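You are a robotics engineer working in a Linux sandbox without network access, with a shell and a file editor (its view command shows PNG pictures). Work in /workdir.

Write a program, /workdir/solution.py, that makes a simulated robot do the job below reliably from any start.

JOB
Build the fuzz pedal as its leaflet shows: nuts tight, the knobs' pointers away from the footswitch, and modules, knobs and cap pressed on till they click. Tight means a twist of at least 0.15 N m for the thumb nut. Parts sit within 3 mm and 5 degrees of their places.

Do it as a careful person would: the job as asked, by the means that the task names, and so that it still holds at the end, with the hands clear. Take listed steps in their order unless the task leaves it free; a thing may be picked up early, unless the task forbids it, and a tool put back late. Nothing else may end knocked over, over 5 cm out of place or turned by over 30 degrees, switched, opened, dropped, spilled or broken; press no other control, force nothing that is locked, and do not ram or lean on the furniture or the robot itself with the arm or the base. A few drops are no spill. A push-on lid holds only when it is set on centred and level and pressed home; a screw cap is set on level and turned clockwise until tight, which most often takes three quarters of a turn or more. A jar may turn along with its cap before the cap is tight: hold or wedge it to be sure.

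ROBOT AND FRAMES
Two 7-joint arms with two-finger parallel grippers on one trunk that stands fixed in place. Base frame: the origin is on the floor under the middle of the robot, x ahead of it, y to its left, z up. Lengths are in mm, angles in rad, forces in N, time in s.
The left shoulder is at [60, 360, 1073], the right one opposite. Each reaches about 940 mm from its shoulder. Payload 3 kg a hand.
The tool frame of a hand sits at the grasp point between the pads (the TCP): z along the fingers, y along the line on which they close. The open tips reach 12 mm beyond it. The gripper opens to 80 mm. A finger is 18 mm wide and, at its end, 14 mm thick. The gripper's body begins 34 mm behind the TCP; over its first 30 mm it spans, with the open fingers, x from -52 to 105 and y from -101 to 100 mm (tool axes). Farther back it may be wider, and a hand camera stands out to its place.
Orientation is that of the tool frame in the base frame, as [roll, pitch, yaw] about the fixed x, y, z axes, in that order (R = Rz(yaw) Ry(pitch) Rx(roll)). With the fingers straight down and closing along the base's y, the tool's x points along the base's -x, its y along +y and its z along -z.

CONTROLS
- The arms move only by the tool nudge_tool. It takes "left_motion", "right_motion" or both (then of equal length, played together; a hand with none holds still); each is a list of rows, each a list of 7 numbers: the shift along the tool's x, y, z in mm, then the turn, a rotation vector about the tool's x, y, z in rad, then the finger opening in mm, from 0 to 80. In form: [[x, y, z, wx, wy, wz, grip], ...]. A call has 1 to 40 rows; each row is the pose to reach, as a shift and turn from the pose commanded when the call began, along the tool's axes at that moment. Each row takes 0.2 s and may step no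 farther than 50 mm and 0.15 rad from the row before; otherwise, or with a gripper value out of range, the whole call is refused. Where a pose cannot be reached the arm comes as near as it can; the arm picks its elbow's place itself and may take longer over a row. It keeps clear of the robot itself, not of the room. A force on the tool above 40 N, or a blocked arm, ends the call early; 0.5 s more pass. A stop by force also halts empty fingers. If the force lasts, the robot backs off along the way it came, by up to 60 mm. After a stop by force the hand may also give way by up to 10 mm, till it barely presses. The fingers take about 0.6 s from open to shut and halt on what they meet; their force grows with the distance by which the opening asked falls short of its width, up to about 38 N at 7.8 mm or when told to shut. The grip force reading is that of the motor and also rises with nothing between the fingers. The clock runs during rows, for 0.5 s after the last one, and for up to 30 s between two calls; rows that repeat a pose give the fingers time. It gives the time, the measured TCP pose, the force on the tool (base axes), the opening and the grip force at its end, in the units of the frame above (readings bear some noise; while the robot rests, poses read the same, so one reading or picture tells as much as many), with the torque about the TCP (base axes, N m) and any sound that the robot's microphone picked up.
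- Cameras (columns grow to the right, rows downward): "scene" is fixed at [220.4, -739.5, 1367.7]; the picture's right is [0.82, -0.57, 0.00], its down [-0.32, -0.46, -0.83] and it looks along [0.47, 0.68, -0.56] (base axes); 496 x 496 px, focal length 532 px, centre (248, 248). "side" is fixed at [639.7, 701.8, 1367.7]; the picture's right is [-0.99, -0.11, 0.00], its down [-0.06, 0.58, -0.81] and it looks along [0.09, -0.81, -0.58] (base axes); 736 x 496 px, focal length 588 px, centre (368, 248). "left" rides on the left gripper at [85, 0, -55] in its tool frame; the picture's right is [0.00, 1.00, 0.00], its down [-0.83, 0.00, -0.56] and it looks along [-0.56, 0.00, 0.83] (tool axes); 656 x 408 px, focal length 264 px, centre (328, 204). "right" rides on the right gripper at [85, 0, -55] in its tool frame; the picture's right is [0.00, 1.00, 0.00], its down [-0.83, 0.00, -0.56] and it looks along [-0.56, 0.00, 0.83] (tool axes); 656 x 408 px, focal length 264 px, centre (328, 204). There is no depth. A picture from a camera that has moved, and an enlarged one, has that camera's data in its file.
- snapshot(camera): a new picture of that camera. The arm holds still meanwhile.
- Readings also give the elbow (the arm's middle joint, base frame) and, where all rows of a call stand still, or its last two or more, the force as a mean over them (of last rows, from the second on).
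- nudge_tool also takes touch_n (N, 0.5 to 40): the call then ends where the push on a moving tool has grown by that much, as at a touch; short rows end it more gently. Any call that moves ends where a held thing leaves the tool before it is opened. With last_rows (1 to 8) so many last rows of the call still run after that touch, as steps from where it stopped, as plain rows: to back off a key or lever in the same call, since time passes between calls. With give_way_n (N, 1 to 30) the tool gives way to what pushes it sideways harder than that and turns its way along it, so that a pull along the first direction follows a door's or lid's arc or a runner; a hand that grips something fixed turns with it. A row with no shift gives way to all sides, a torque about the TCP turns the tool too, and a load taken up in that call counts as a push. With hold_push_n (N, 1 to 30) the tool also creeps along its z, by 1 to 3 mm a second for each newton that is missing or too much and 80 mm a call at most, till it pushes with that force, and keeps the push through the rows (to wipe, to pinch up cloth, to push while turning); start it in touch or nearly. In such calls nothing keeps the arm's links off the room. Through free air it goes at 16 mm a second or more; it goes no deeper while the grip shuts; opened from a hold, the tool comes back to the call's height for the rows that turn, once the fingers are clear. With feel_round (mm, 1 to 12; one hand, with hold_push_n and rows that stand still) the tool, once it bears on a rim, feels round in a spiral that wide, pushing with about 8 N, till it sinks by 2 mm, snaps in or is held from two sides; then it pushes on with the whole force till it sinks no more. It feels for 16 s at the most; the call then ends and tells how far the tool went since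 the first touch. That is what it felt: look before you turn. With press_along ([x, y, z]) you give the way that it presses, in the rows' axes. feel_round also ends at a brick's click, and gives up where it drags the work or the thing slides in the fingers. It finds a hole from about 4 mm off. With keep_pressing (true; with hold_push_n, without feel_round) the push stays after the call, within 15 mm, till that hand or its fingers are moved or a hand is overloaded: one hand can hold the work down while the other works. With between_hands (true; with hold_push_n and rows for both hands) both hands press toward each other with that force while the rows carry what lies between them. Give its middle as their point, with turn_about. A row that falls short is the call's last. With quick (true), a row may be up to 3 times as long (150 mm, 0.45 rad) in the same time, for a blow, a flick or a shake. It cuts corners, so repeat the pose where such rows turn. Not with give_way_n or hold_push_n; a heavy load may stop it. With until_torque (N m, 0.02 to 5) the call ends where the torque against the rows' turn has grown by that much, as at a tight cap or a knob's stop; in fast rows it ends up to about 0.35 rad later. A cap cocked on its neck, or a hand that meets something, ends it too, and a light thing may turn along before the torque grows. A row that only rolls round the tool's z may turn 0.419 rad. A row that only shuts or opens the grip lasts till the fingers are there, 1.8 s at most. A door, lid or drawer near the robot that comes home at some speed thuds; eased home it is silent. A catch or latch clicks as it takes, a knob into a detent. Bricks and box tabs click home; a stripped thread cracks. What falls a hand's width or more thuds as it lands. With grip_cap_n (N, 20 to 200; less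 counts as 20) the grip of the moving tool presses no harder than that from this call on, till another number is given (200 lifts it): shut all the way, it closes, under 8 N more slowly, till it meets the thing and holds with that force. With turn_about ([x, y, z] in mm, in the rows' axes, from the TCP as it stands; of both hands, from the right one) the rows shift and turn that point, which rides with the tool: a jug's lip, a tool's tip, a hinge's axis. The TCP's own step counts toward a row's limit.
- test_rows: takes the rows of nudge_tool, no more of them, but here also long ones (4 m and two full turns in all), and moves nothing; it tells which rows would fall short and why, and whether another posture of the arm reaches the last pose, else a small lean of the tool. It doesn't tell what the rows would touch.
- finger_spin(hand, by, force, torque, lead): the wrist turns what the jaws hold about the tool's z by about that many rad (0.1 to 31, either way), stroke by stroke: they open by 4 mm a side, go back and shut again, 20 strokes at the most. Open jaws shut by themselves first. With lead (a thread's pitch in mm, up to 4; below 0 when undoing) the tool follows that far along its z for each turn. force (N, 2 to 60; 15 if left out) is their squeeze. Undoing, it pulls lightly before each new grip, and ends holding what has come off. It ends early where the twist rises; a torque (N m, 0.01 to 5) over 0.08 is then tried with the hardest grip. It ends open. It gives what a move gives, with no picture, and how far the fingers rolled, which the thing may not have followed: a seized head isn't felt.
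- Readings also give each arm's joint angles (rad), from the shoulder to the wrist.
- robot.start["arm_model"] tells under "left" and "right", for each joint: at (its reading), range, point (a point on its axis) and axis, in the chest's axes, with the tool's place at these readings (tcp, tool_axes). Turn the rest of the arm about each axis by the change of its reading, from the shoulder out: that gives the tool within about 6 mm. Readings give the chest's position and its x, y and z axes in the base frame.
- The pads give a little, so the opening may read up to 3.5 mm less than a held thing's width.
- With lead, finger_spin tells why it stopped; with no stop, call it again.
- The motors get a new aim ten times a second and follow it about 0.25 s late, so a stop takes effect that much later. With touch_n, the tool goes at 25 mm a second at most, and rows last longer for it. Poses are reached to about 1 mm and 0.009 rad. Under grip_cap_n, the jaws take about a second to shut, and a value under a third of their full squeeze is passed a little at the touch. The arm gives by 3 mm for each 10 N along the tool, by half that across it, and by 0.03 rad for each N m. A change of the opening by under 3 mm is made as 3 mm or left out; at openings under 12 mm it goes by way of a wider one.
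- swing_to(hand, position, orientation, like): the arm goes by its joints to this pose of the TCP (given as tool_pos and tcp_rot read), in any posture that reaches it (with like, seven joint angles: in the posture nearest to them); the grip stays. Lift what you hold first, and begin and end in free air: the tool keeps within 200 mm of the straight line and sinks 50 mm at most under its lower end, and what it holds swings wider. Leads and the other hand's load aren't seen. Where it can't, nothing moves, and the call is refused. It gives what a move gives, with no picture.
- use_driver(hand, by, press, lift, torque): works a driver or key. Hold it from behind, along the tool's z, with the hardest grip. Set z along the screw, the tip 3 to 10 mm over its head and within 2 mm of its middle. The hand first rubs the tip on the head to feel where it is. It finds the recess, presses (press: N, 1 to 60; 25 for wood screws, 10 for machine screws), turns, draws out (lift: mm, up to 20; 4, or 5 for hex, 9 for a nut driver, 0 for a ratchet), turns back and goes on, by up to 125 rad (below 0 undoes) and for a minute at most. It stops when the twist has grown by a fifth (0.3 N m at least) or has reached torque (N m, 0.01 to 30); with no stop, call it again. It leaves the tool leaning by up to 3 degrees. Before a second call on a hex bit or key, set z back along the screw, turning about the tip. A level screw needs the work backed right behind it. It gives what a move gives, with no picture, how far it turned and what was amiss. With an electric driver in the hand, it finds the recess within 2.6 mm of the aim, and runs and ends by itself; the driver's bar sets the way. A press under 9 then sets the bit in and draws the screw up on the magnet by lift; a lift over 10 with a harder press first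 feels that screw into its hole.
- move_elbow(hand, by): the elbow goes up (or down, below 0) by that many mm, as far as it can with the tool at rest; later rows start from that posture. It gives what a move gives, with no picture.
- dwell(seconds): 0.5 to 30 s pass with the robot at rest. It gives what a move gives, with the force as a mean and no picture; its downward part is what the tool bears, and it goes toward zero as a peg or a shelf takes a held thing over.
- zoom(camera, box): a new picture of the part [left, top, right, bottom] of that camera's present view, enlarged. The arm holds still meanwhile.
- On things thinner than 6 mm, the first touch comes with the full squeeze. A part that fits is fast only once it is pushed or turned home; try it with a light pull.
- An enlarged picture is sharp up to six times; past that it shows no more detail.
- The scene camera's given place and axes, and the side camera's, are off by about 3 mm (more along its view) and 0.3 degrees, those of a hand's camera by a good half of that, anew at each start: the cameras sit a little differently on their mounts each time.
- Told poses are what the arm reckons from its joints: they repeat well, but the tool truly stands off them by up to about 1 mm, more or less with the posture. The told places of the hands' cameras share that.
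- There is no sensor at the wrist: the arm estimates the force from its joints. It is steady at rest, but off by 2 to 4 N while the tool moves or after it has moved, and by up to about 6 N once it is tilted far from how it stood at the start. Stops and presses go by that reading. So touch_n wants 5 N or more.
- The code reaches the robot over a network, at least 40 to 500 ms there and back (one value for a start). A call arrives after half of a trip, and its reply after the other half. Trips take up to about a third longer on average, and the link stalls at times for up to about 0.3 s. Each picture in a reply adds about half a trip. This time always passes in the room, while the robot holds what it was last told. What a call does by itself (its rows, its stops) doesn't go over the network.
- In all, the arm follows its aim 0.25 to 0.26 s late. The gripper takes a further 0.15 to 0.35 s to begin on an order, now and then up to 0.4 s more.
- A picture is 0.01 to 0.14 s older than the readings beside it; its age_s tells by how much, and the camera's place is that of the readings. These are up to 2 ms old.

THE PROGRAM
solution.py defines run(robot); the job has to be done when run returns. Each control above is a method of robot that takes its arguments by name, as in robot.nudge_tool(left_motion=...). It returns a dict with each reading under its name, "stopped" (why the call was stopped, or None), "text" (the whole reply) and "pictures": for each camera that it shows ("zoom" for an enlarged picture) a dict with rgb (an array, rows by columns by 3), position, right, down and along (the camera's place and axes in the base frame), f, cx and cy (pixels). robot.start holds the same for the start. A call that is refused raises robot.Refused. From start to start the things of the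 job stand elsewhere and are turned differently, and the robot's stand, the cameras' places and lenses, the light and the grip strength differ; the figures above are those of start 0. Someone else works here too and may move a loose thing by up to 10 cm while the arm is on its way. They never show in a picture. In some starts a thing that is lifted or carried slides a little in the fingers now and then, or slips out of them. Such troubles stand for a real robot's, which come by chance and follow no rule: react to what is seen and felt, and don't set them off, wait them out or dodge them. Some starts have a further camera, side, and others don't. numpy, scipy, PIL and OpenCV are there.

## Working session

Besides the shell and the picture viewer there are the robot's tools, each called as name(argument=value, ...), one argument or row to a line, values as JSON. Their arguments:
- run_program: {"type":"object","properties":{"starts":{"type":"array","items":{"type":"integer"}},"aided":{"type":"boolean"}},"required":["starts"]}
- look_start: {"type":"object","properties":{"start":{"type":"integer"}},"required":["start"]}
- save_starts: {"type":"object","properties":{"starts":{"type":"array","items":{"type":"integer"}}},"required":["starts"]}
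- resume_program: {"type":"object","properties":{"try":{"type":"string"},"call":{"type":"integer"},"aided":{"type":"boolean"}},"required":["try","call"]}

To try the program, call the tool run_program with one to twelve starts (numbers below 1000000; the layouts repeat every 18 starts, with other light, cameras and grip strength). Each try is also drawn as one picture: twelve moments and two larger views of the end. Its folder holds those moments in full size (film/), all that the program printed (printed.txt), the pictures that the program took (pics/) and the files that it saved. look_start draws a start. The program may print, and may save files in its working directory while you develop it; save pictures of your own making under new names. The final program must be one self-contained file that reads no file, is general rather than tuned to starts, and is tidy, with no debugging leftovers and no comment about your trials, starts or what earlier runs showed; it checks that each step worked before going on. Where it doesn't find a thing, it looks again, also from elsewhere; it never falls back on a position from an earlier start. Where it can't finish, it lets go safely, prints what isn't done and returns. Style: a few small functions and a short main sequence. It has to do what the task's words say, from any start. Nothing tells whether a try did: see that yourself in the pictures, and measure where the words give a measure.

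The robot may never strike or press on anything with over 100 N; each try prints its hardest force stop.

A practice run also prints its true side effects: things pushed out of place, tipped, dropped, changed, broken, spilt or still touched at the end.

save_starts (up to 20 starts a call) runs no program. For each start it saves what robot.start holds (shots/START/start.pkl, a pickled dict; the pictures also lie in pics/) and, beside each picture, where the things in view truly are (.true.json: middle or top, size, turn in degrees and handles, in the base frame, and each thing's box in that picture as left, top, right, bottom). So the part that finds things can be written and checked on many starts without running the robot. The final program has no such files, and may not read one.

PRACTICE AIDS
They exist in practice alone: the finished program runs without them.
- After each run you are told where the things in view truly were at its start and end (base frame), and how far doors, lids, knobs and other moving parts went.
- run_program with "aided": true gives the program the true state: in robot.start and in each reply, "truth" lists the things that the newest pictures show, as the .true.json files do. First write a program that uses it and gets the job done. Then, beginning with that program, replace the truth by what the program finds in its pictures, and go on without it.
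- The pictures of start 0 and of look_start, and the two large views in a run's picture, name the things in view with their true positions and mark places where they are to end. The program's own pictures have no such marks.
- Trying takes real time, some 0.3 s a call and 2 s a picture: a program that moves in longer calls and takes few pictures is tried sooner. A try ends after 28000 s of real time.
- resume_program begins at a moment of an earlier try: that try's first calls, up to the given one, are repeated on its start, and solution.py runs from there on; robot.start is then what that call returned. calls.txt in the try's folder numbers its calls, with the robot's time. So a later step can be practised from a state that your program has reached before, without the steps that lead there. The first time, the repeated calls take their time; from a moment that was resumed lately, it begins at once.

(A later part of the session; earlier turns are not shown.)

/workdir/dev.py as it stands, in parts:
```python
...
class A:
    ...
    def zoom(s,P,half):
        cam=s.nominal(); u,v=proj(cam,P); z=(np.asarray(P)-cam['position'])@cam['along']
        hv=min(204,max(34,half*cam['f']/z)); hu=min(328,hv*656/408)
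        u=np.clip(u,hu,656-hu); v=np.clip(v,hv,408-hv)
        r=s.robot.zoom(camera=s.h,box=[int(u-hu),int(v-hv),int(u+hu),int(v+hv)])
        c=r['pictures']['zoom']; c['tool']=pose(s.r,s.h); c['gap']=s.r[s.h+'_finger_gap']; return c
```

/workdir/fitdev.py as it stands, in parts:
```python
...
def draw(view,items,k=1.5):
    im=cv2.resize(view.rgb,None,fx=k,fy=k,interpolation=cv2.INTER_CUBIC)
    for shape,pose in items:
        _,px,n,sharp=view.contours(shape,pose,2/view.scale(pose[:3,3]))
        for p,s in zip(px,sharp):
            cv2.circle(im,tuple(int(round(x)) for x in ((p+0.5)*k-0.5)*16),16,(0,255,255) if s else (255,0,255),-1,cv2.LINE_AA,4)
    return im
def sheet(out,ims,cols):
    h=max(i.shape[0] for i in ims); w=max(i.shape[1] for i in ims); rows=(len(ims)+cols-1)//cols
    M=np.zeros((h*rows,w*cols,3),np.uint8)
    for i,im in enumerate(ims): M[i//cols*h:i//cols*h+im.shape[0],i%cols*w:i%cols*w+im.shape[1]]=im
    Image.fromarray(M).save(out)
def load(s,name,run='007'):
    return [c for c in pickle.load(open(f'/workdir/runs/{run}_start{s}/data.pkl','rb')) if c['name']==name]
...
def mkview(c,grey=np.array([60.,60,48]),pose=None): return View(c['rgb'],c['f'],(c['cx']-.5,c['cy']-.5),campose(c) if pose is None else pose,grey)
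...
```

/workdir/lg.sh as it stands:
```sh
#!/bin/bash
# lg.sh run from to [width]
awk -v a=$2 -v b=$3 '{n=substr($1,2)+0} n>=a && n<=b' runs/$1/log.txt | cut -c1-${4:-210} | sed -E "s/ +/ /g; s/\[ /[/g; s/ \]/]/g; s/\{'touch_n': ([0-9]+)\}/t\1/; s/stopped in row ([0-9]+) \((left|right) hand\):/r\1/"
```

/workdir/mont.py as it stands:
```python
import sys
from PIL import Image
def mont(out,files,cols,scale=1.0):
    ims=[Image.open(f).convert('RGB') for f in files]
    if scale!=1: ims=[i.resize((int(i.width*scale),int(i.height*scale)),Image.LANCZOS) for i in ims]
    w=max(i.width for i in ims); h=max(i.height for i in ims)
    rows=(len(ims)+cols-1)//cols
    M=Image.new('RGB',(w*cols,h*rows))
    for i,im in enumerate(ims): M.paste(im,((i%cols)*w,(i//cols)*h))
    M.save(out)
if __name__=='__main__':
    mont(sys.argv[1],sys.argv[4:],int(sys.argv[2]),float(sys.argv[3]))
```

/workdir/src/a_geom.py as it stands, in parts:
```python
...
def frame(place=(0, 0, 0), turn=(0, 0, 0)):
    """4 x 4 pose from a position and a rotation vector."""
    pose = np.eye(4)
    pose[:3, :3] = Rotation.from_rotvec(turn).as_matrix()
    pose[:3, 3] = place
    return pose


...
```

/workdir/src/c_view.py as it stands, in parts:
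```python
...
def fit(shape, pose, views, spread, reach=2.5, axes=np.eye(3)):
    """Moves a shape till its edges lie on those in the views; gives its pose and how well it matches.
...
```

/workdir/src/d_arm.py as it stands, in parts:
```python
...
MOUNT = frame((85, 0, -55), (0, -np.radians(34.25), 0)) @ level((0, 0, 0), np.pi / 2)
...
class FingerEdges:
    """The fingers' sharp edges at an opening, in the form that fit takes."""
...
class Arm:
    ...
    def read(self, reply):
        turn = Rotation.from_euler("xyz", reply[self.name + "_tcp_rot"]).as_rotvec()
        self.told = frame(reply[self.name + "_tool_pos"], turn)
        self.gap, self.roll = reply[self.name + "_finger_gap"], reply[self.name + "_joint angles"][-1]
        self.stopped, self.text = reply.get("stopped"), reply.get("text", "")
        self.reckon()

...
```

```bash
cd /workdir; echo START9; ./lg.sh 032_start9 346 360 300;  grep "passed its" runs/032_start9/log.txt | cut -c1-330; echo START7; ./lg.sh 032_start7 100 114 ; echo START11; ./lg.sh 032_start11 54 102 | grep -v " [lr] [0-9]* .* g [0-9. ]*\(t8\|t10\)\? *$"
```

```text
START9
[346 762s] r 4 [693.66 48.44 899.92] e [0. -0.2 -0.08] [-0. 1. 8.] F [-0.4 1.1 -1.] g 27.3 27.4 
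[347 766s] r 14 [539.46 -430.36 998.02] e [-0.54 -0.36 -1.98] [-0. -2. 6.] F [1.6 0.7 0.4] g 27.3 27.4 
[348 768s] l 9 [598.75 272.33 829.51] e [-0.38 0.32 -0.56] [1. -1. -1.] F [-0.7 0.1 -1.8] g 30.2 29.8 
[349 768s] locate nut r 2.01 m 0.64 [600.66 272.56 748.06] yaw 18.0 lean 0.1 d [1.55 0.54 1.] [-0. 0. -0.] | T [0.7 0.6 0.6] yaw 44 tilt 0
[350 771s] l 3 [600.86 272.83 810.45] e [0.21 0.26 -0.62] [5. 1. -4.] F [0.1 0.4 -0.7] g 30.2 29.8 
[351 773s] l 6 [600.56 272.83 785.35] e [-0.09 0.26 -0.72] [5. 1. -4.] F [-0.3 1.3 1.5] g 30.2 29.8 t10 
[352 773s] fit nut m 0.69 [600.88 272.67 747.79] yaw 21.6 lean 0.2 d [0.21 0.11 -0.28] [-0.1 -0.1 3.5] | T [0.9 0.7 0.3] yaw 44 tilt 0
[353 775s] l 4 [600.64 273.42 777.94] e [-0.18 0.73 0.15] [3. -1. 2.] F [1.7 -0.5 -0.5] g 30.2 29.8 t8 
[354 778s] l 7 [600.64 273.22 765.74] e [-0.18 0.53 -0.05] [3. -1. 2.] F [2. 0.3 0.] g 30.2 29.8 t8 
[355 780s] l 2 [600.64 273.22 765.74] e [0. 0. 0.] [0. 0. 0.] F [2. 0.6 0.] g 0.0 23.7 
[355 780s] TOOK left w 24.2 cost 0.01 tilt 0.00 final
[356 780s] refind nut m 0.80/5 [600.49 272.95 747.86] yaw 22.7 lean 0.1 d [-0.21 0.17 0.33] [-0.1 0. 1.1] | T [0.5 1. -0.6] yaw 45 tilt 0
[357 783s] l 7 [600.45 272.68 834.92] e [-0.2 -0.1 0.03] [0. 0. 2.] F [0.1 0.3 -1.1] g 0.0 23.7 
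[358 785s] l 10 [676.45 -11.62 835.32] e [-16.03 61.65 0.43] [-2. 1. 71.] F [0.1 1.3 -1.5] g 0.0 23.7 left hand out of reach, approached as far as the arm can: row 7 (row 7: joint 1 at its end (1 is at the shoulder); short by 19.0 mm and 0.017 rad)
[358 785s] TROUBLE the left hand did not get where it was to go attempt>mount>insert>travel>go>required
[359 787s] l 2 [676.65 -11.52 835.82] e [0.2 0.1 0.5] [-0. 0. 0.] F [0.1 1.2 -1.6] g 0.0 23.7 
[360 789s] l 9 [599.75 272.38 834.62] e [-1.27 -0.12 -0.29] [-2. 2. 1.] F [-0.6 -0.4 -1.4] g 0.0 23.7 
[150 320s]     l 40 [705.44   6.86 778.81] e [ 0.3 -0.1 39.7] [-2. -5.  0.] F [0.8 0.4 0.3] g 0.0 15.1 {'touch_n': 30} stopped in row 13 (left hand): the force on the tool passed its limit at 40 N (the readings are from after the stop)
[237 498s]     r 40 [707.44 -33.82 779.79] e [ 0.7  0.3 39.2] [-0. -0.  0.] F [-0.6  1.1  0.7] g 0.0 15.0 {'touch_n': 20} stopped in row 11 (right hand): the force on the tool passed its limit at 40 N (the readings are from after the stop)
[238 501s]     r 40 [707.84 -32.92 779.29] e [ 0.4  0.9 39.5] [-0.  0.  2.] F [-1.1 -0.3  5.9] g 0.0 15.0 {'touch_n': 25} stopped in row 9 (right hand): the force on the tool passed its limit at 40 N (the readings are from after the stop)
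[239 504s]     r 40 [708.04 -32.62 779.29] e [ 0.2  0.3 40. ] [ 0. -0. -2.] F [-0.7  0.4  2.6] g 0.0 15.1 {'touch_n': 30} stopped in row 8 (right hand): the force on the tool passed its limit at 40 N (the readings are from after the stop)
START7
[100 184s] l 2 [748.24 365.77 770.6] e [0.1 0. 0.2] [0. -0. -0.] F [0.4 -1.6 1.4] g 0.0 25.5 
[100 184s] TOOK left w 26.4 cost 0.05 tilt 0.01 final
[101 184s] refind battery m 0.93/5 [748.54 366.75 747.42] yaw 58.0 lean 0.3 d [-0.09 -0.02 0.01] [-0.5 0.5 -0.5] | T [-1.1 -1.3 -1.] yaw 59 tilt 0
[102 186s] l 7 [748.49 366.15 834.51] e [0.4 0.3 -0.08] [0. -0. -0.] F [1.3 -2.3 -2.3] g 0.0 25.5 
[103 189s] l 10 [659.49 38.55 835.01] e [0.53 -0.44 0.42] [-1. -1. -0.] F [-0.6 -1.1 -1.] g 0.0 25.5 
[104 189s] refind battery m 0.97/5 [660.85 38.45 812.36] yaw 0.9 lean 0.2 d [0. -0.18 0.03] [-0. 0.1 0.5] | T [-1.4 0.5 -0.1] yaw 1 tilt 0
[105 189s] refind case m 0.84/5 [689.65 1.46 747.63] yaw 0.3 lean 0.1 d [-0.34 0.23 -0.01] [0. 0. -0.] | T [-0.3 0.4 -0.4] yaw 0 tilt 0
[106 192s] l 4 [658.66 39.71 821.02] e [0.04 0.31 0.34] [-3. 1. 2.] F [0.1 -1.7 1.] g 0.0 25.5 
[107 195s] l 10 [658.86 39.31 791.42] e [0.24 -0.09 0.74] [-3. 1. 2.] F [-0.7 -0.3 0.] g 0.0 25.5 t8 
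[108 195s] refind battery m 0.98/5 [659.78 38.87 768.3] yaw 0.4 lean 0.2 d [0.05 0.01 0.04] [0. 0. -0.] | T [-1.5 -0.1 -0.2] yaw 0 tilt 0
[109 195s] refind case m 0.90/5 [689.48 1.52 747.5] yaw 0.3 lean 0.1 d [-0.17 0.06 -0.13] [-0. -0. 0.] | T [-0.5 0.5 -0.5] yaw 0 tilt 0
[110 198s] l 5 [658.45 38.93 786.81] e [0.08 -0.5 0.3] [-3. 1. 1.] F [0.2 -0.5 -0.1] g 0.0 25.5 t8 
[111 203s] l 22 [658.65 39.03 776.51] e [0.28 -0.4 3.] [-3. 1. 1.] F [-0.5 -1.6 0.7] g 0.0 25.5 t6 r22 TOUCH
[111 203s] INSERTED battery [0.26 -0.48 0.] yaw 0.1 lean 0.2
[112 204s] l 2 [658.95 39.03 776.21] e [0.3 0. -0.3] [0. 0. -0.] F [-0.4 -2.3 1.4] g 30.5 30.6 
[113 206s] l 8 [658.75 38.63 821.11] e [-0.2 -0.4 -0.1] [0. 0. -0.] F [2.6 -1. -2.5] g 30.5 30.4 
[114 206s] REFIND FAILED case best 0.31 [689.48 1.52 747.5] yaw 0.3 lean 0.1 d [0. 0. 0.] [-0. 0. -0.] | T [1.5 -1.5 -0.5] yaw -1 tilt 0
[114 206s] TROUBLE the case is not seen where it should be attempt>mount>check_seat>see_pedal>refind>required
START11
[55 115s] TOOK left w 26.4 cost 0.08 tilt 0.01 final
[56 115s] refind battery m 0.51/25 [817.81 392.03 750.05] yaw 121.9 lean 0.3 d [0.16 -0.29 -0.05] [-0.1 0.1 0.2] | T [-1.6 1.9 1.6] yaw 121 tilt 0
[59 122s] refind battery m 0.59/25 [664.21 61.49 814.84] yaw 0.8 lean 0.2 d [0.09 -0.34 0.06] [-0.2 0.1 0.1] | T [1.9 -0.5 2.4] yaw 0 tilt 0
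[60 122s] refind case m 0.75/25 [693.63 18.49 750.43] yaw 0.3 lean 0.1 d [0.98 -6.18 0.45] [0.1 0. -0.] | T [2.7 -2.6 2.4] yaw 0 tilt 0
[63 131s] refind battery m 0.55/25 [664.07 55.17 770.87] yaw 1.1 lean 0.1 d [-0.11 -0.22 -0.04] [-0.2 0.1 0.8] | T [1.8 -0.9 2.4] yaw 0 tilt 1
[64 131s] refind case m 0.87/5 [693.5 18.55 750.26] yaw 0.3 lean 0.1 d [-0.14 0.05 -0.18] [0. -0. 0.] | T [2.5 -2.5 2.2] yaw 0 tilt 0
[66 136s] l 21 [663.79 56.62 787.61] e [0.93 -0.16 11.21] [-1. -3. -4.] F [-0.1 0.1 -0.5] g 0.0 25.5 t6 r9 TOUCH
[69 141s] refind battery m 0.55/25 [663.34 55.96 770.57] yaw 0.6 lean 1.1 d [-0.02 -0.15 0.52] [-0.6 0.4 0.] | T [1.2 -1. 2.1] yaw -1 tilt 1
[70 141s] refind case m 0.88/5 [693.53 18.51 750.05] yaw 0.4 lean 0.1 d [0.02 -0.04 -0.21] [0. -0. 0.1] | T [2.6 -2.5 2.] yaw 0 tilt 0
[72 146s] l 21 [663.25 56.2 787.6] e [0.48 -0.52 11.92] [5. 2. -5.] F [0. 0.1 -0.2] g 0.0 25.5 t6 r5 TOUCH
[75 151s] refind battery m 0.56/25 [663.42 55.61 769.8] yaw 1.0 lean 0.6 d [-0.17 -0.09 0.04] [-0.5 0.3 0.4] | T [1.1 -0.3 2.3] yaw -1 tilt 0
[76 151s] refind case m 0.88/5 [693.54 18.7 749.97] yaw 0.3 lean 0.1 d [0.01 0.18 -0.08] [0. -0. -0.1] | T [2.6 -2.4 1.9] yaw 0 tilt 0
[78 157s] l 22 [663.4 57.06 787.1] e [-0.42 0.17 11.53] [-5. 0. 3.] F [-0.6 -2.8 -1.] g 0.0 25.5 t6 r8 TOUCH
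[81 162s] refind battery m 0.53/25 [663.12 56.07 770.66] yaw 0.2 lean 0.4 d [-0.15 -0.07 0.15] [-0.5 0.5 0.2] | T [0.9 -0.9 2.2] yaw -2 tilt 1
[82 162s] refind case m 0.87/5 [693.19 18.36 750.03] yaw 0.3 lean 0.1 d [-0.35 -0.34 0.06] [0. -0. -0.] | T [2.2 -2.7 2.] yaw 0 tilt 0
[84 167s] l 21 [663.03 57.6 787.22] e [0.15 0.24 11.72] [-4. 6. -1.] F [-1.5 -0.2 0.4] g 0.0 25.5 t6 r6 TOUCH
[87 172s] refind battery m 0.55/25 [663.97 55.61 769.66] yaw 0.3 lean 0.4 d [-0.02 -0.04 0.07] [-0.5 -0.1 0.1] | T [1.6 -0.4 1.2] yaw -2 tilt 1
[88 172s] refind case m 0.86/5 [693.47 18.29 749.66] yaw 0.3 lean 0.1 d [0.27 -0.07 -0.37] [0. -0. 0.] | T [2.5 -2.8 1.6] yaw 0 tilt 0
[90 177s] l 21 [662.22 56.1 786.94] e [0.03 -0.79 11.88] [-4. -1. 0.] F [-0.1 -0.9 0.7] g 0.0 25.5 t6 r8 TOUCH
[93 182s] refind battery m 0.54/25 [663.14 56.2 770.21] yaw 0.6 lean 0.4 d [-0.04 -0. 0.17] [-0.5 0.4 0.3] | T [0.9 -0.8 1.8] yaw -2 tilt 1
[94 182s] refind case m 0.86/5 [693.36 17.95 750.08] yaw 0.3 lean 0.1 d [-0.11 -0.34 0.42] [0. -0. 0.] | T [2.4 -3.1 2.] yaw 0 tilt 0
[96 187s] l 20 [662.31 55.55 787.33] e [0.28 0.18 12.02] [2. 3. 3.] F [-0.3 -1. 0.8] g 0.0 25.5 t6 r7 TOUCH
[99 192s] refind battery m 0.54/25 [663.72 56.09 769.96] yaw 0.7 lean 0.5 d [0.03 -0.02 0.21] [-0.5 0.2 0.] | T [1.5 -0.9 2.5] yaw -2 tilt 1
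[100 192s] refind case m 0.86/5 [693.49 18.15 750.11] yaw 0.3 lean 0.1 d [0.12 0.2 0.03] [0. -0. -0.1] | T [2.5 -2.9 2.1] yaw 0 tilt 0
[102 197s] l 21 [662.84 54.74 787.38] e [-0.26 -0.44 12.24] [0. -2. -2.] F [-1.3 -0.3 0.] g 0.0 25.5 t6 r7 TOUCH
[102 197s] TROUBLE the battery does not go into its place attempt>mount>insert
```

```bash
cd /workdir; ls runs/032_start11/o | sed -n 1,40p | tr '\n' ' '; python3 mont.py v/a.png 2 1 runs/032_start7/o/0114_case.jpg runs/032_start11/o/0063_battery.jpg runs/032_start11/o/0064_case.jpg runs/032_start11/o/0060_case.jpg runs/032_start7/o/0108_battery.jpg runs/032_start11/o/0003_fingers.jpg 2>&1 | tail -1; grep -n "fingers" runs/032_start*/log.txt | head
```

```text
0020_red.jpg 0023_red.jpg 0037_case.jpg 0040_case.jpg 0047_case.jpg 0049_battery.jpg 0052_battery.jpg 0056_battery.jpg 0059_battery.jpg 0060_case.jpg 0063_battery.jpg 0064_case.jpg 0069_battery.jpg 0070_case.jpg 0075_battery.jpg 0076_case.jpg 0081_battery.jpg 0082_case.jpg 0087_battery.jpg 0088_case.jpg 0093_battery.jpg 0094_case.jpg 0099_battery.jpg 0100_case.jpg 0127_battery.jpg 0130_battery.jpg 0151_battery.jpg 0154_battery.jpg 0172_battery.jpg 0175_battery.jpg 0179_battery.jpg 0182_battery.jpg 0183_case.jpg 0186_battery.jpg 0187_case.jpg 0216_battery.jpg 0219_battery.jpg 0223_battery.jpg 0226_battery.jpg 0227_case.jpg FileNotFoundError: [Errno 2] No such file or directory: 'runs/032_start11/o/0003_fingers.jpg'
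runs/032_start11/log.txt:147:[133 257s] TROUBLE the fingers missed the battery attempt>mount>fetch>take>required
```

```bash
cd /workdir; ls runs/032_start11/pics | head -8 | tr '\n' ' '; python3 mont.py v/a.png 2 1 runs/032_start7/o/0114_case.jpg runs/032_start11/o/0063_battery.jpg runs/032_start11/o/0064_case.jpg runs/032_start11/o/0060_case.jpg runs/032_start7/o/0108_battery.jpg runs/032_start7/o/0109_case.jpg
```

```text
000_left.json 000_left.png 000_right.json 000_right.png 000_scene.json 000_scene.png 000_side.json 000_side.png 
```

View /workdir/v/a.png

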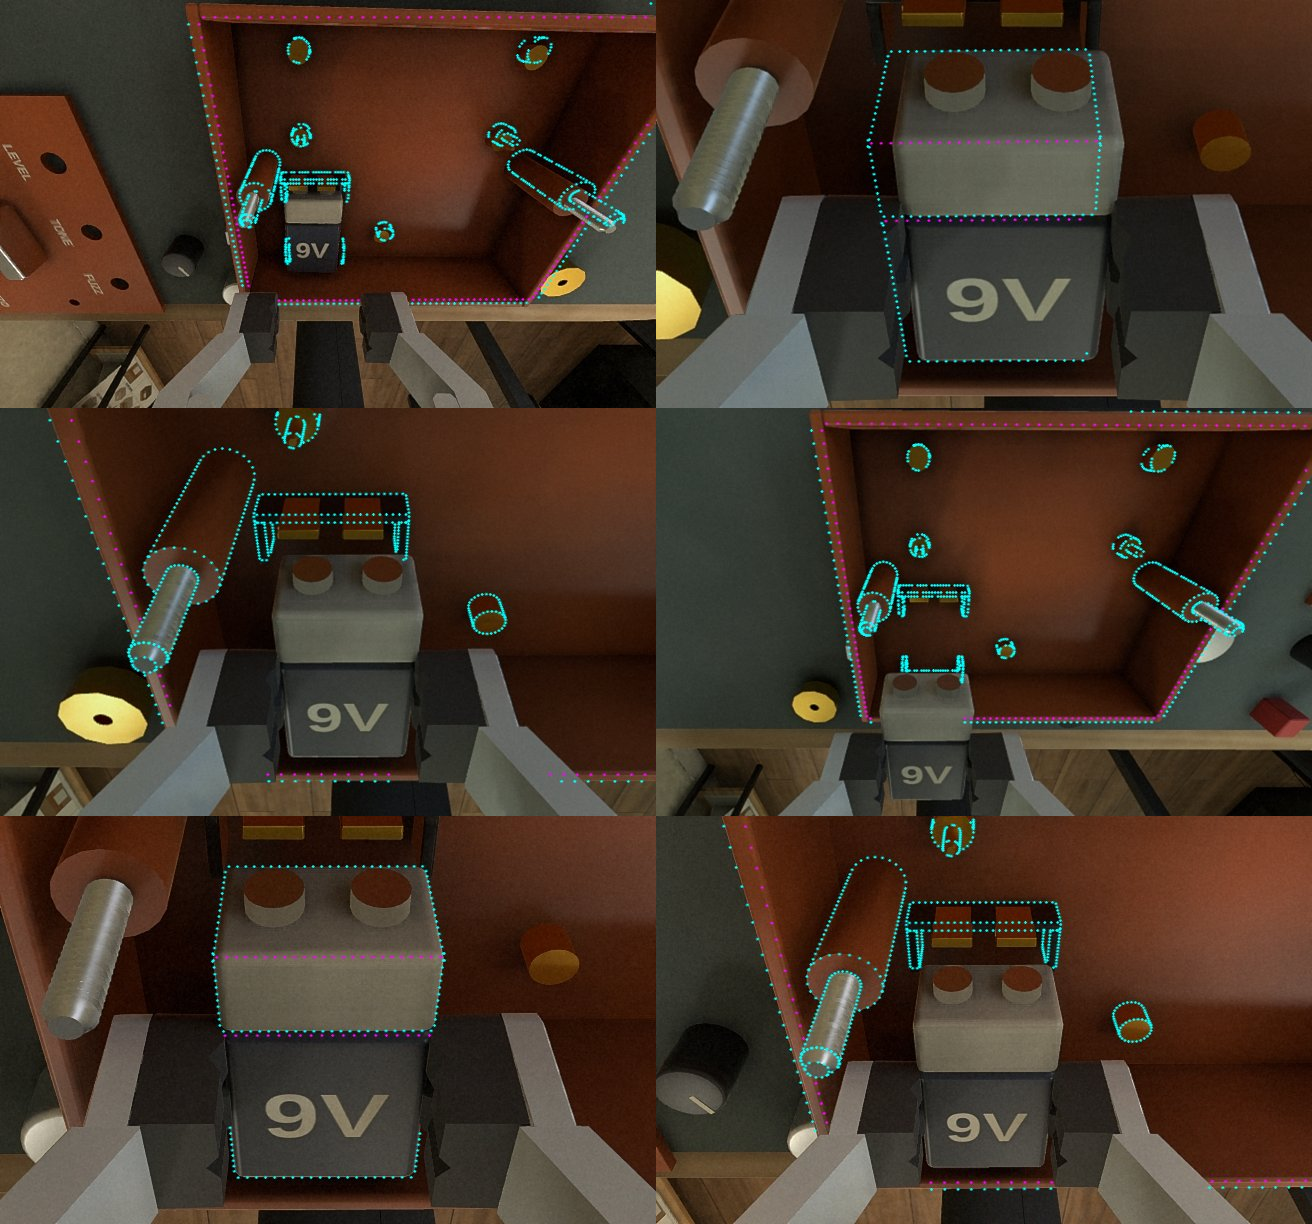

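```bash
cd /workdir; ls runs/032_start11/pics | sed -n 9,14p | tr '\n' ' '; cat runs/032_start11/pics/002_*.json | head -c 700; cat > t_cal2.py <<'EOF'
exec(open('/workdir/fitdev.py').read()); exec(open('/workdir/src/d_arm.py').read())
def cal_pics(run):
    fs=sorted(glob.glob(f'runs/{run}/pics/*zoom.json'))[:10]; out=[]
    for f in fs:
        c=json.load(open(f)); c=c.get('camera',c) if isinstance(c.get('camera'),dict) else c
        out.append((f,c))
    return out
if __name__=='__main__':
    for f,c in cal_pics('032_start11'): print(f,{k:v for k,v in c.items() if k in('f','cx','cy','focal_px','centre_px')})
EOF
python3 t_cal2.py
```

```text
004_zoom.json 004_zoom.png 005_left.json 005_left.png 006_zoom.json 006_zoom.png runs/032_start11/pics/004_zoom.json {'f': 432.5, 'cx': 328.0, 'cy': 73.7}
runs/032_start11/pics/006_zoom.json {'f': 703.9, 'cx': 656.0, 'cy': 472.0}
runs/032_start11/pics/007_zoom.json {'f': 703.9, 'cx': 0.0, 'cy': 472.0}
runs/032_start11/pics/008_zoom.json {'f': 703.9, 'cx': 656.0, 'cy': 64.0}
runs/032_start11/pics/009_zoom.json {'f': 703.9, 'cx': 0.0, 'cy': 64.0}
runs/032_start11/pics/013_zoom.json {'f': 432.5, 'cx': 328.0, 'cy': 73.7}
runs/032_start11/pics/015_zoom.json {'f': 703.9, 'cx': 656.0, 'cy': 472.0}
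runs/032_start11/pics/016_zoom.json {'f': 703.9, 'cx': 0.0, 'cy': 472.0}
runs/032_start11/pics/017_zoom.json {'f': 703.9, 'cx': 656.0, 'cy': 64.0}
runs/032_start11/pics/018_zoom.json {'f': 703.9, 'cx': 0.0, 'cy': 64.0}cat: 'runs/032_start11/pics/002_*.json': No such file or directory
```

```bash
cd /workdir; cat > t_cal2.py <<'EOF'
exec(open('/workdir/fitdev.py').read()); exec(open('/workdir/src/d_arm.py').read())
def cal_views(run):
    out=[]
    for f in sorted(glob.glob(f'runs/{run}/pics/*zoom.json'))[:10]:
        c=json.load(open(f))
        if abs(c['cx']-328)<1 and abs(c['cy']-73.7)<1:
            c['rgb']=np.array(Image.open(f[:-4]+'png').convert('RGB')); out.append(mkview(c,pose=MOUNT))
    return out
if __name__=='__main__':
    ims=[]
    for run in sys.argv[1:]:
        for v in cal_views(run):
            res=[fit(FingerEdges(80),frame((x,y,0)),[v],[2]*3+[.001]*3,2.5) for x in (0,-2,2) for y in (0,-1.5,1.5)]
            seen,m=max(res,key=lambda r:r[1]); print(run,seen[:3,3],f'{m:.2f}',np.array([r[1] for r in res]))
            ims.append(draw(v,[(FingerEdges(80),seen)],1)[150:])
    sheet('v/a.png',ims,2)
EOF
python3 t_cal2.py 032_start11 032_start7 032_start9 032_start8 032_start0 032_start2
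```

```text
032_start11 [ 0.92  1.67 -1.63] 0.60 [0.6  0.57 0.6  0.43 0.43 0.48 0.36 0.47 0.47]
032_start11 [ 3.1  -0.03 -2.78] 1.00 [1.   0.58 0.58 0.4  0.56 0.58 1.   1.   1.  ]
032_start7 [-0.11  2.1  -1.18] 1.00 [1.   0.36 1.   0.71 0.71 1.   0.39 0.35 1.  ]
032_start7 [-0.47 -0.54  2.96] 1.00 [1.   1.   1.   0.41 0.41 0.28 1.   1.   0.66]
032_start9 [ 2.94 -1.28 -3.  ] 1.00 [0.59 1.   0.59 0.6  0.41 0.59 1.   1.   0.63]
032_start9 [-1.09 -0.61 -1.76] 1.00 [1.   1.   0.36 1.   1.   1.   0.51 0.26 0.5 ]
032_start8 [ 1.27 -0.06 -0.21] 1.00 [1.   1.   1.   1.   0.69 0.69 1.   1.   1.  ]
032_start8 [ 1.08 -0.24  1.7 ] 1.00 [1.   1.   1.   0.3  0.41 0.31 1.   1.   1.  ]
032_start0 [ 0.12 -0.31 -2.42] 1.00 [1.   1.   1.   1.   1.   0.59 0.42 0.42 0.38]
032_start0 [-0.25 -0.54  0.12] 1.00 [1.   1.   1.   1.   1.   0.53 1.   1.   0.67]
032_start2 [ 2.56  1.42 -0.58] 1.00 [0.6  0.7  1.   0.25 0.34 0.22 1.   0.7  1.  ]
032_start2 [2.27 0.29 0.74] 1.00 [1.   0.27 1.   0.16 0.41 0.31 1.   1.   1.  ]
```

View /workdir/v/a.png

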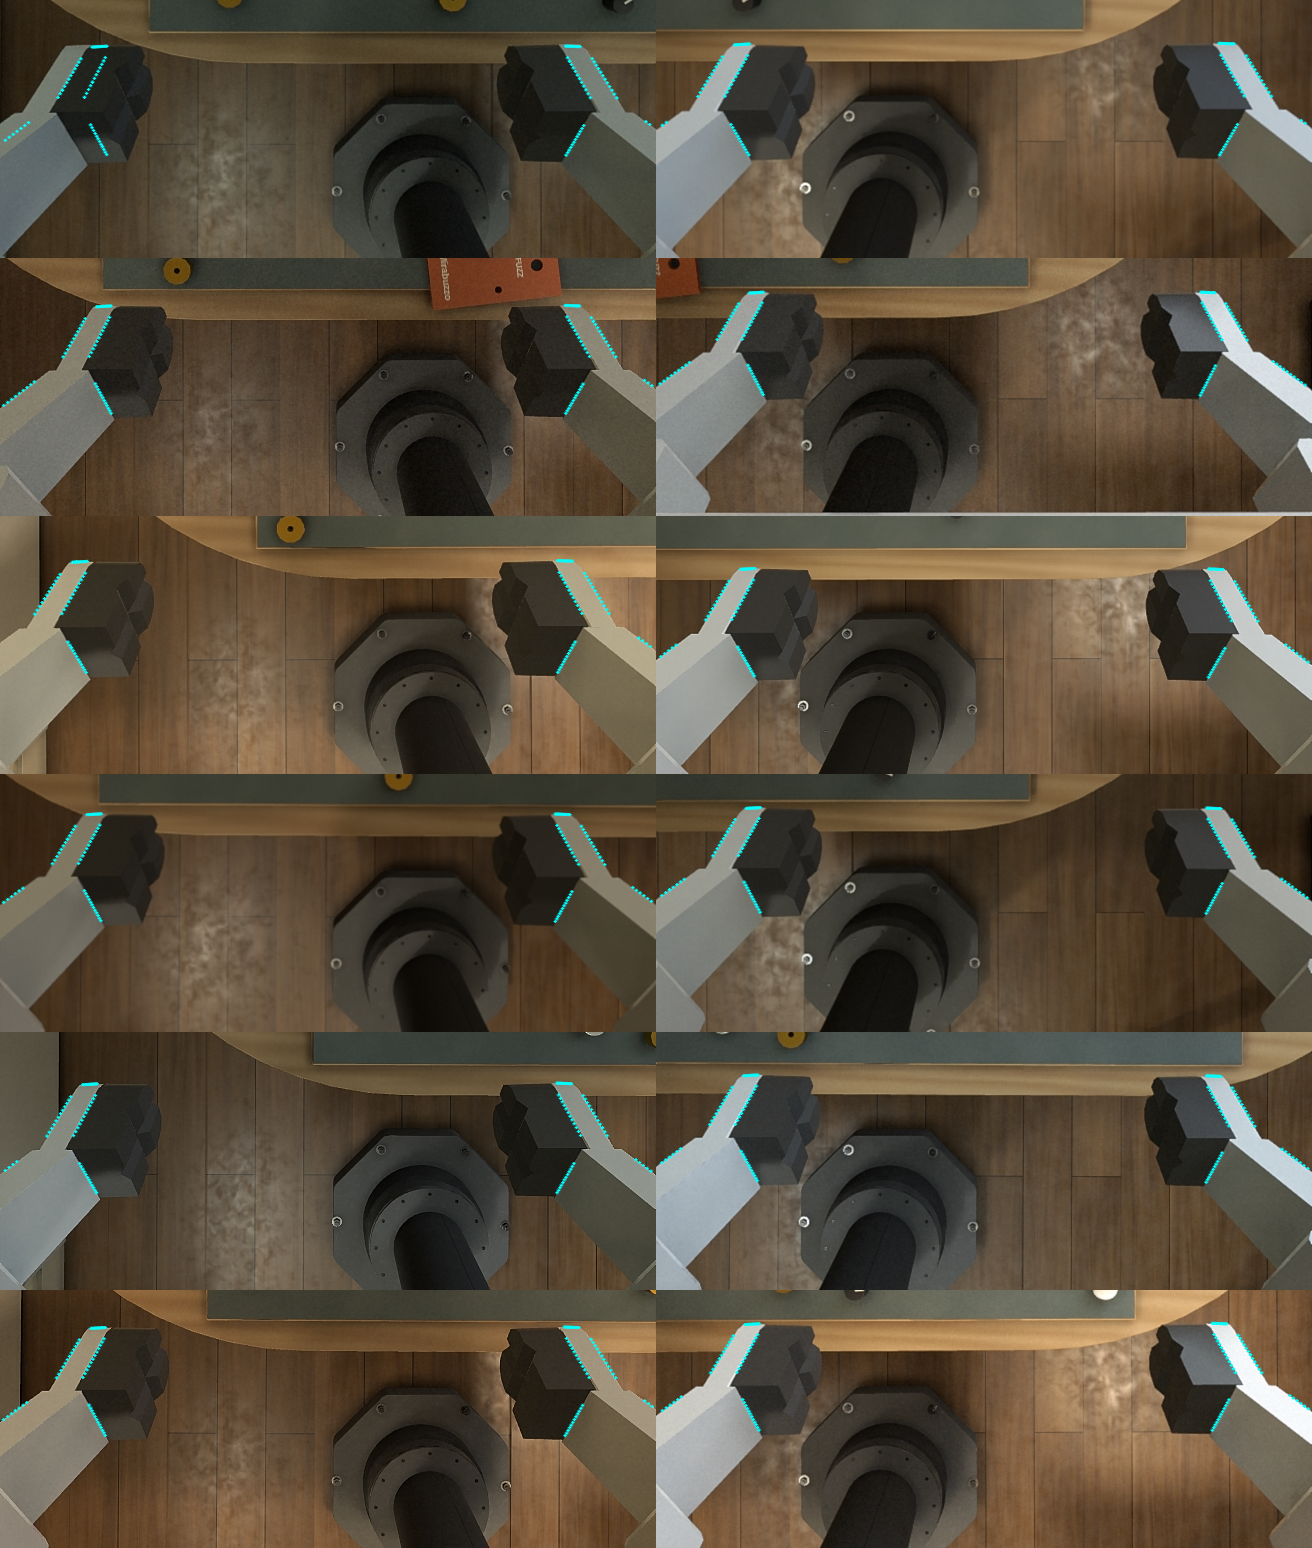

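```bash
cd /workdir; ./lg.sh 032_start9 144 152 | cut -c1-190; echo; ./lg.sh 032_start9 230 243| cut -c1-190; echo;  ./lg.sh 032_start9 270 280| cut -c1-190; echo; grep -B8 -A3 "passed its" runs/032_start2/log.txt | sed -E "s/ +/ /g" | cut -c1-190
```

```text
[144 299s] refind board m 0.81/5 [688.61 -12.68 759.56] yaw -1.0 lean 0.1 d [1.1 -0.31 -0.38] [0. -0. -0.1] | T [0.1 0.3 -0.4] yaw -1 tilt 0
[145 303s] l 4 [704.04 7.86 787.81] e [-0.2 -0.3 0.] [4. 1. 3.] F [1.2 0.5 -0.4] g 0.0 15.0 t8 
[146 307s] l 17 [703.94 7.66 780.31] e [-0.3 -0.5 2.5] [4. 1. 3.] F [0.8 2.4 0.7] g 0.0 15.0 t6 r17 TOUCH
[146 307s] INSERTED red [-0.32 -0.43 -0.5] yaw 0.2 lean 0.2
[147 310s] l 40 [704.44 7.46 779.51] e [0.5 -0.2 39.2] [-0. -5. 2.] F [-0.5 1.9 -0.9] g 0.0 15.0 t15 r10 TOUCH
[148 313s] l 40 [704.64 7.46 779.31] e [0.2 0. 39.8] [-2. -1. -1.] F [-0.7 2.7 -0.1] g 0.0 15.0 t20 r10 TOUCH
[149 317s] l 40 [705.14 6.96 779.11] e [0.5 -0.5 39.8] [1. 1. 1.] F [0.3 1.5 1.7] g 0.0 15.0 t25 r13 TOUCH
[150 320s] l 40 [705.44 6.86 778.81] e [0.3 -0.1 39.7] [-2. -5. 0.] F [0.8 0.4 0.3] g 0.0 15.1 t30 r13 the force on the tool passed its limit at 40 N (the readings
[151 322s] l 3 [705.54 6.86 790.31] e [0.1 0. -0.5] [0. -0. -0.] F [3. 1.1 -1.3] g 0.0 15.1 
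[152 322s] refind red m 0.98/5 [706.11 6.84 772.74] yaw -1.1 lean 1.0 d [-0.3 0.01 1.31] [-0.2 -0.5 -0.4] | T [-0. 0.9 0.2] yaw -1 tilt 180

[230 482s] r 3 [705.31 -33.25 817.42] e [-0.17 0.37 0.21] [-3. 2. -4.] F [1.5 0.1 0.9] g 0.0 15.0 
[231 484s] r 9 [705.41 -33.55 791.92] e [-0.07 0.07 -0.09] [-3. 2. -4.] F [0.9 0.2 0.8] g 0.0 15.0 t8 
[232 484s] refind yellow m 0.93/5 [704.32 -33.21 772.78] yaw -1.3 lean 0.6 d [-0.52 0.1 0.47] [0. 0.3 -0.] | T [0.4 0.8 0.3] yaw -2 tilt 179
[233 484s] refind board m 0.83/5 [689.79 -12.66 759.42] yaw -1.1 lean 0.1 d [0.55 -0.51 -0.11] [0. 0. -0.1] | T [0.3 1.3 -0.6] yaw -1 tilt 0
[234 489s] r 5 [706.44 -34.22 787.69] e [-0.04 0.01 0.26] [2. -0. 6.] F [0.5 0. 1.2] g 0.0 15.0 t8 
[235 493s] r 17 [706.34 -34.52 781.09] e [-0.14 -0.29 3.66] [2. -0. 6.] F [0.8 0.6 1.2] g 0.0 15.0 t6 r15 TOUCH
[235 493s] INSERTED yellow [-0.13 -0.26 0.66] yaw 0.3 lean 0.1
[236 495s] r 40 [706.74 -34.12 780.59] e [0.4 0.4 39.5] [-0. -0. 0.] F [-1.8 -0.4 4.4] g 0.0 15.0 t15 r10 TOUCH
[237 498s] r 40 [707.44 -33.82 779.79] e [0.7 0.3 39.2] [-0. -0. 0.] F [-0.6 1.1 0.7] g 0.0 15.0 t20 r11 the force on the tool passed its limit at 40 N (the read
[238 501s] r 40 [707.84 -32.92 779.29] e [0.4 0.9 39.5] [-0. 0. 2.] F [-1.1 -0.3 5.9] g 0.0 15.0 t25 r9 the force on the tool passed its limit at 40 N (the readi
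[239 504s] r 40 [708.04 -32.62 779.29] e [0.2 0.3 40.] [0. -0. -2.] F [-0.7 0.4 2.6] g 0.0 15.1 t30 r8 the force on the tool passed its limit at 40 N (the readi
[240 505s] r 3 [708.24 -32.22 790.49] e [0.2 0.4 -0.8] [-0. -0. 0.] F [-1.8 -0.5 -0.1] g 0.0 15.0 
[241 505s] refind yellow m 0.93/5 [706.74 -31.78 772.15] yaw -1.1 lean 0.7 d [-0.15 0.25 1.3] [-0.3 0.4 -0.2] | T [-0.2 1.3 -0.4] yaw -1 tilt 180
[242 508s] r 5 [707.97 -32.48 829.76] e [-0.1 -0.2 -0.34] [-0. 0. -0.] F [0.2 0.5 -0.9] g 0.0 15.0 
[243 512s] r 13 [669.87 -248.58 828.96] e [-0.18 -0.46 -1.14] [-1. -3. 2.] F [-0.1 0.6 1.9] g 0.0 15.0 

[270 562s] r 4 [666.96 -246.18 779.42] e [-0.06 -0.41 -0.29] [-3. -2. 4.] F [-0.5 -0.6 1.2] g 22.0 22.9 t8 
[271 565s] r 6 [667.06 -245.98 767.32] e [0.04 -0.21 -0.39] [-1. 3. -1.] F [0. 0.5 -0.7] g 22.0 22.9 t8 
[272 566s] r 2 [667.16 -245.98 767.42] e [0.1 0. 0.1] [-0. -0. -0.] F [-0.1 0.5 -0.7] g 0.0 15.0 
[272 566s] TOOK right w 16 cost 0.02 tilt 0.01 final
[273 566s] refind yellow m 0.99/5 [666.89 -245.61 766.81] yaw -24.5 lean 178.5 d [-0.5 0.41 0.29] [0.4 0.8 -0.] | T [0.7 0.5 0.3] yaw -30 tilt 0
[274 569s] r 7 [666.68 -245.86 831.43] e [-0.6 0.1 0.28] [0. 0. 0.] F [0.9 0.8 -1.1] g 0.0 15.0 
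[275 571s] r 7 [705.78 -34.06 831.83] e [-0.13 -0.01 0.68] [4. -1. -1.] F [0. 0.3 1.4] g 0.0 15.0 
[276 571s] refind yellow m 1.00/5 [705.04 -33.49 830.66] yaw 26.2 lean 179.8 d [-0.12 0.11 -0.05] [-0. -0.3 0.1] | T [0.1 1.5 0.2] yaw -1 tilt 1
[277 571s] refind case m 0.78/5 [690.17 -11.99 747.79] yaw -0.8 lean 0.2 d [0.41 0.71 0.37] [-0. 0. 0.3] | T [0.2 1.1 -0.3] yaw -1 tilt 0
[278 575s] r 4 [706.6 -32.95 818.12] e [-0.02 0.42 0.55] [3. -5. 0.] F [1.6 1.1 -0.3] g 0.0 15.0 
[279 578s] r 9 [707. -33.15 792.72] e [0.38 0.22 0.35] [-2. 2. 1.] F [0.7 0.6 0.2] g 0.0 15.0 t8 
[280 578s] refind yellow m 0.98/5 [706.65 -32.98 792.08] yaw -85.3 lean 179.6 d [0.43 -0.08 -0.13] [-0. -0.5 0.] | T [0.7 1. -0.4] yaw -1 tilt 1

[210 366s] l 9 [704.3 -19.4 790.79] e [ 0.05 -0.4 0.64] [-1. -2. -3.] F [ 0.8 -0.6 0.5] g 0.0 15.0 {'touch_n': 8} 
[211 366s] refind yellow m 0.98/5 [704.7 -19.21 771.68] yaw 178.9 lean 0.3 d [-0.05 -0.08 0.04] [ 0. -0.2 -0.1] | T [-0.3 0.8 -0.8] yaw 179 tilt 179
[212 366s] refind board m 0.85/5 [688.89 2.48 758.31] yaw -0.8 lean 0.1 d [0.38 0.01 0.02] [ 0. -0. -0.] | T [-0.6 1.4 -1.7] yaw -1 tilt 0
[213 369s] l 5 [704.4 -18.65 786.13] e [ 0.42 -0.27 0. ] [-4. 3. 3.] F [ 1.1 -1.8 -0.1] g 0.0 15.0 {'touch_n': 8} 
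[214 373s] l 17 [704.3 -18.85 779.13] e [ 0.32 -0.47 3. ] [-4. 3. 3.] F [ 1.2 -1.7 1.1] g 0.0 15.0 {'touch_n': 6} stopped in row 16 (left hand): TOUCH
[214 373s] INSERTED yellow [ 0.45 0.02 -0. ] yaw 0.2 lean 0.3
[215 374s] l 40 [704.4 -19.05 779.03] e [ 0.1 -0.2 39.9] [0. 0. 0.] F [ 1.2 -1.7 1. ] g 0.0 15.0 {'touch_n': 15} stopped in row 5 (left hand): TOUCH
[216 378s] l 40 [705.6 -19.55 778.53] e [ 1.2 -0.5 39.5] [-0. -1. -0.] F [ 1.1 -1.1 1.7] g 0.0 15.0 {'touch_n': 20} stopped in row 13 (left hand): TOUCH
[217 380s] l 40 [704.7 -19.25 778.23] e [-0.9 0.3 39.7] [-2. 1. 0.] F [ 1.7 -1.4 1.1] g 0.0 15.0 {'touch_n': 25} stopped in row 8 (left hand): the force on the tool passed its limit at 40 N 
[218 384s] l 40 [706.1 -19.25 777.93] e [ 1.4 0. 39.7] [-0. -4. -2.] F [ 0.4 -1.1 4.6] g 0.0 15.1 {'touch_n': 30} stopped in row 15 (left hand): TOUCH
[219 385s] l 3 [705. -19.75 788.93] e [-1.1 -0.5 -1. ] [-2. -1. -0.] F [ 0.9 -1.4 0.1] g 0.0 15.1 
[220 385s] refind yellow m 0.98/5 [704.39 -19.81 771.36] yaw 179.0 lean 0.3 d [-0.37 0.05 1.24] [ 0.1 0.2 -0.3] | T [-0.6 1.2 -1.1] yaw 179 tilt 180
```

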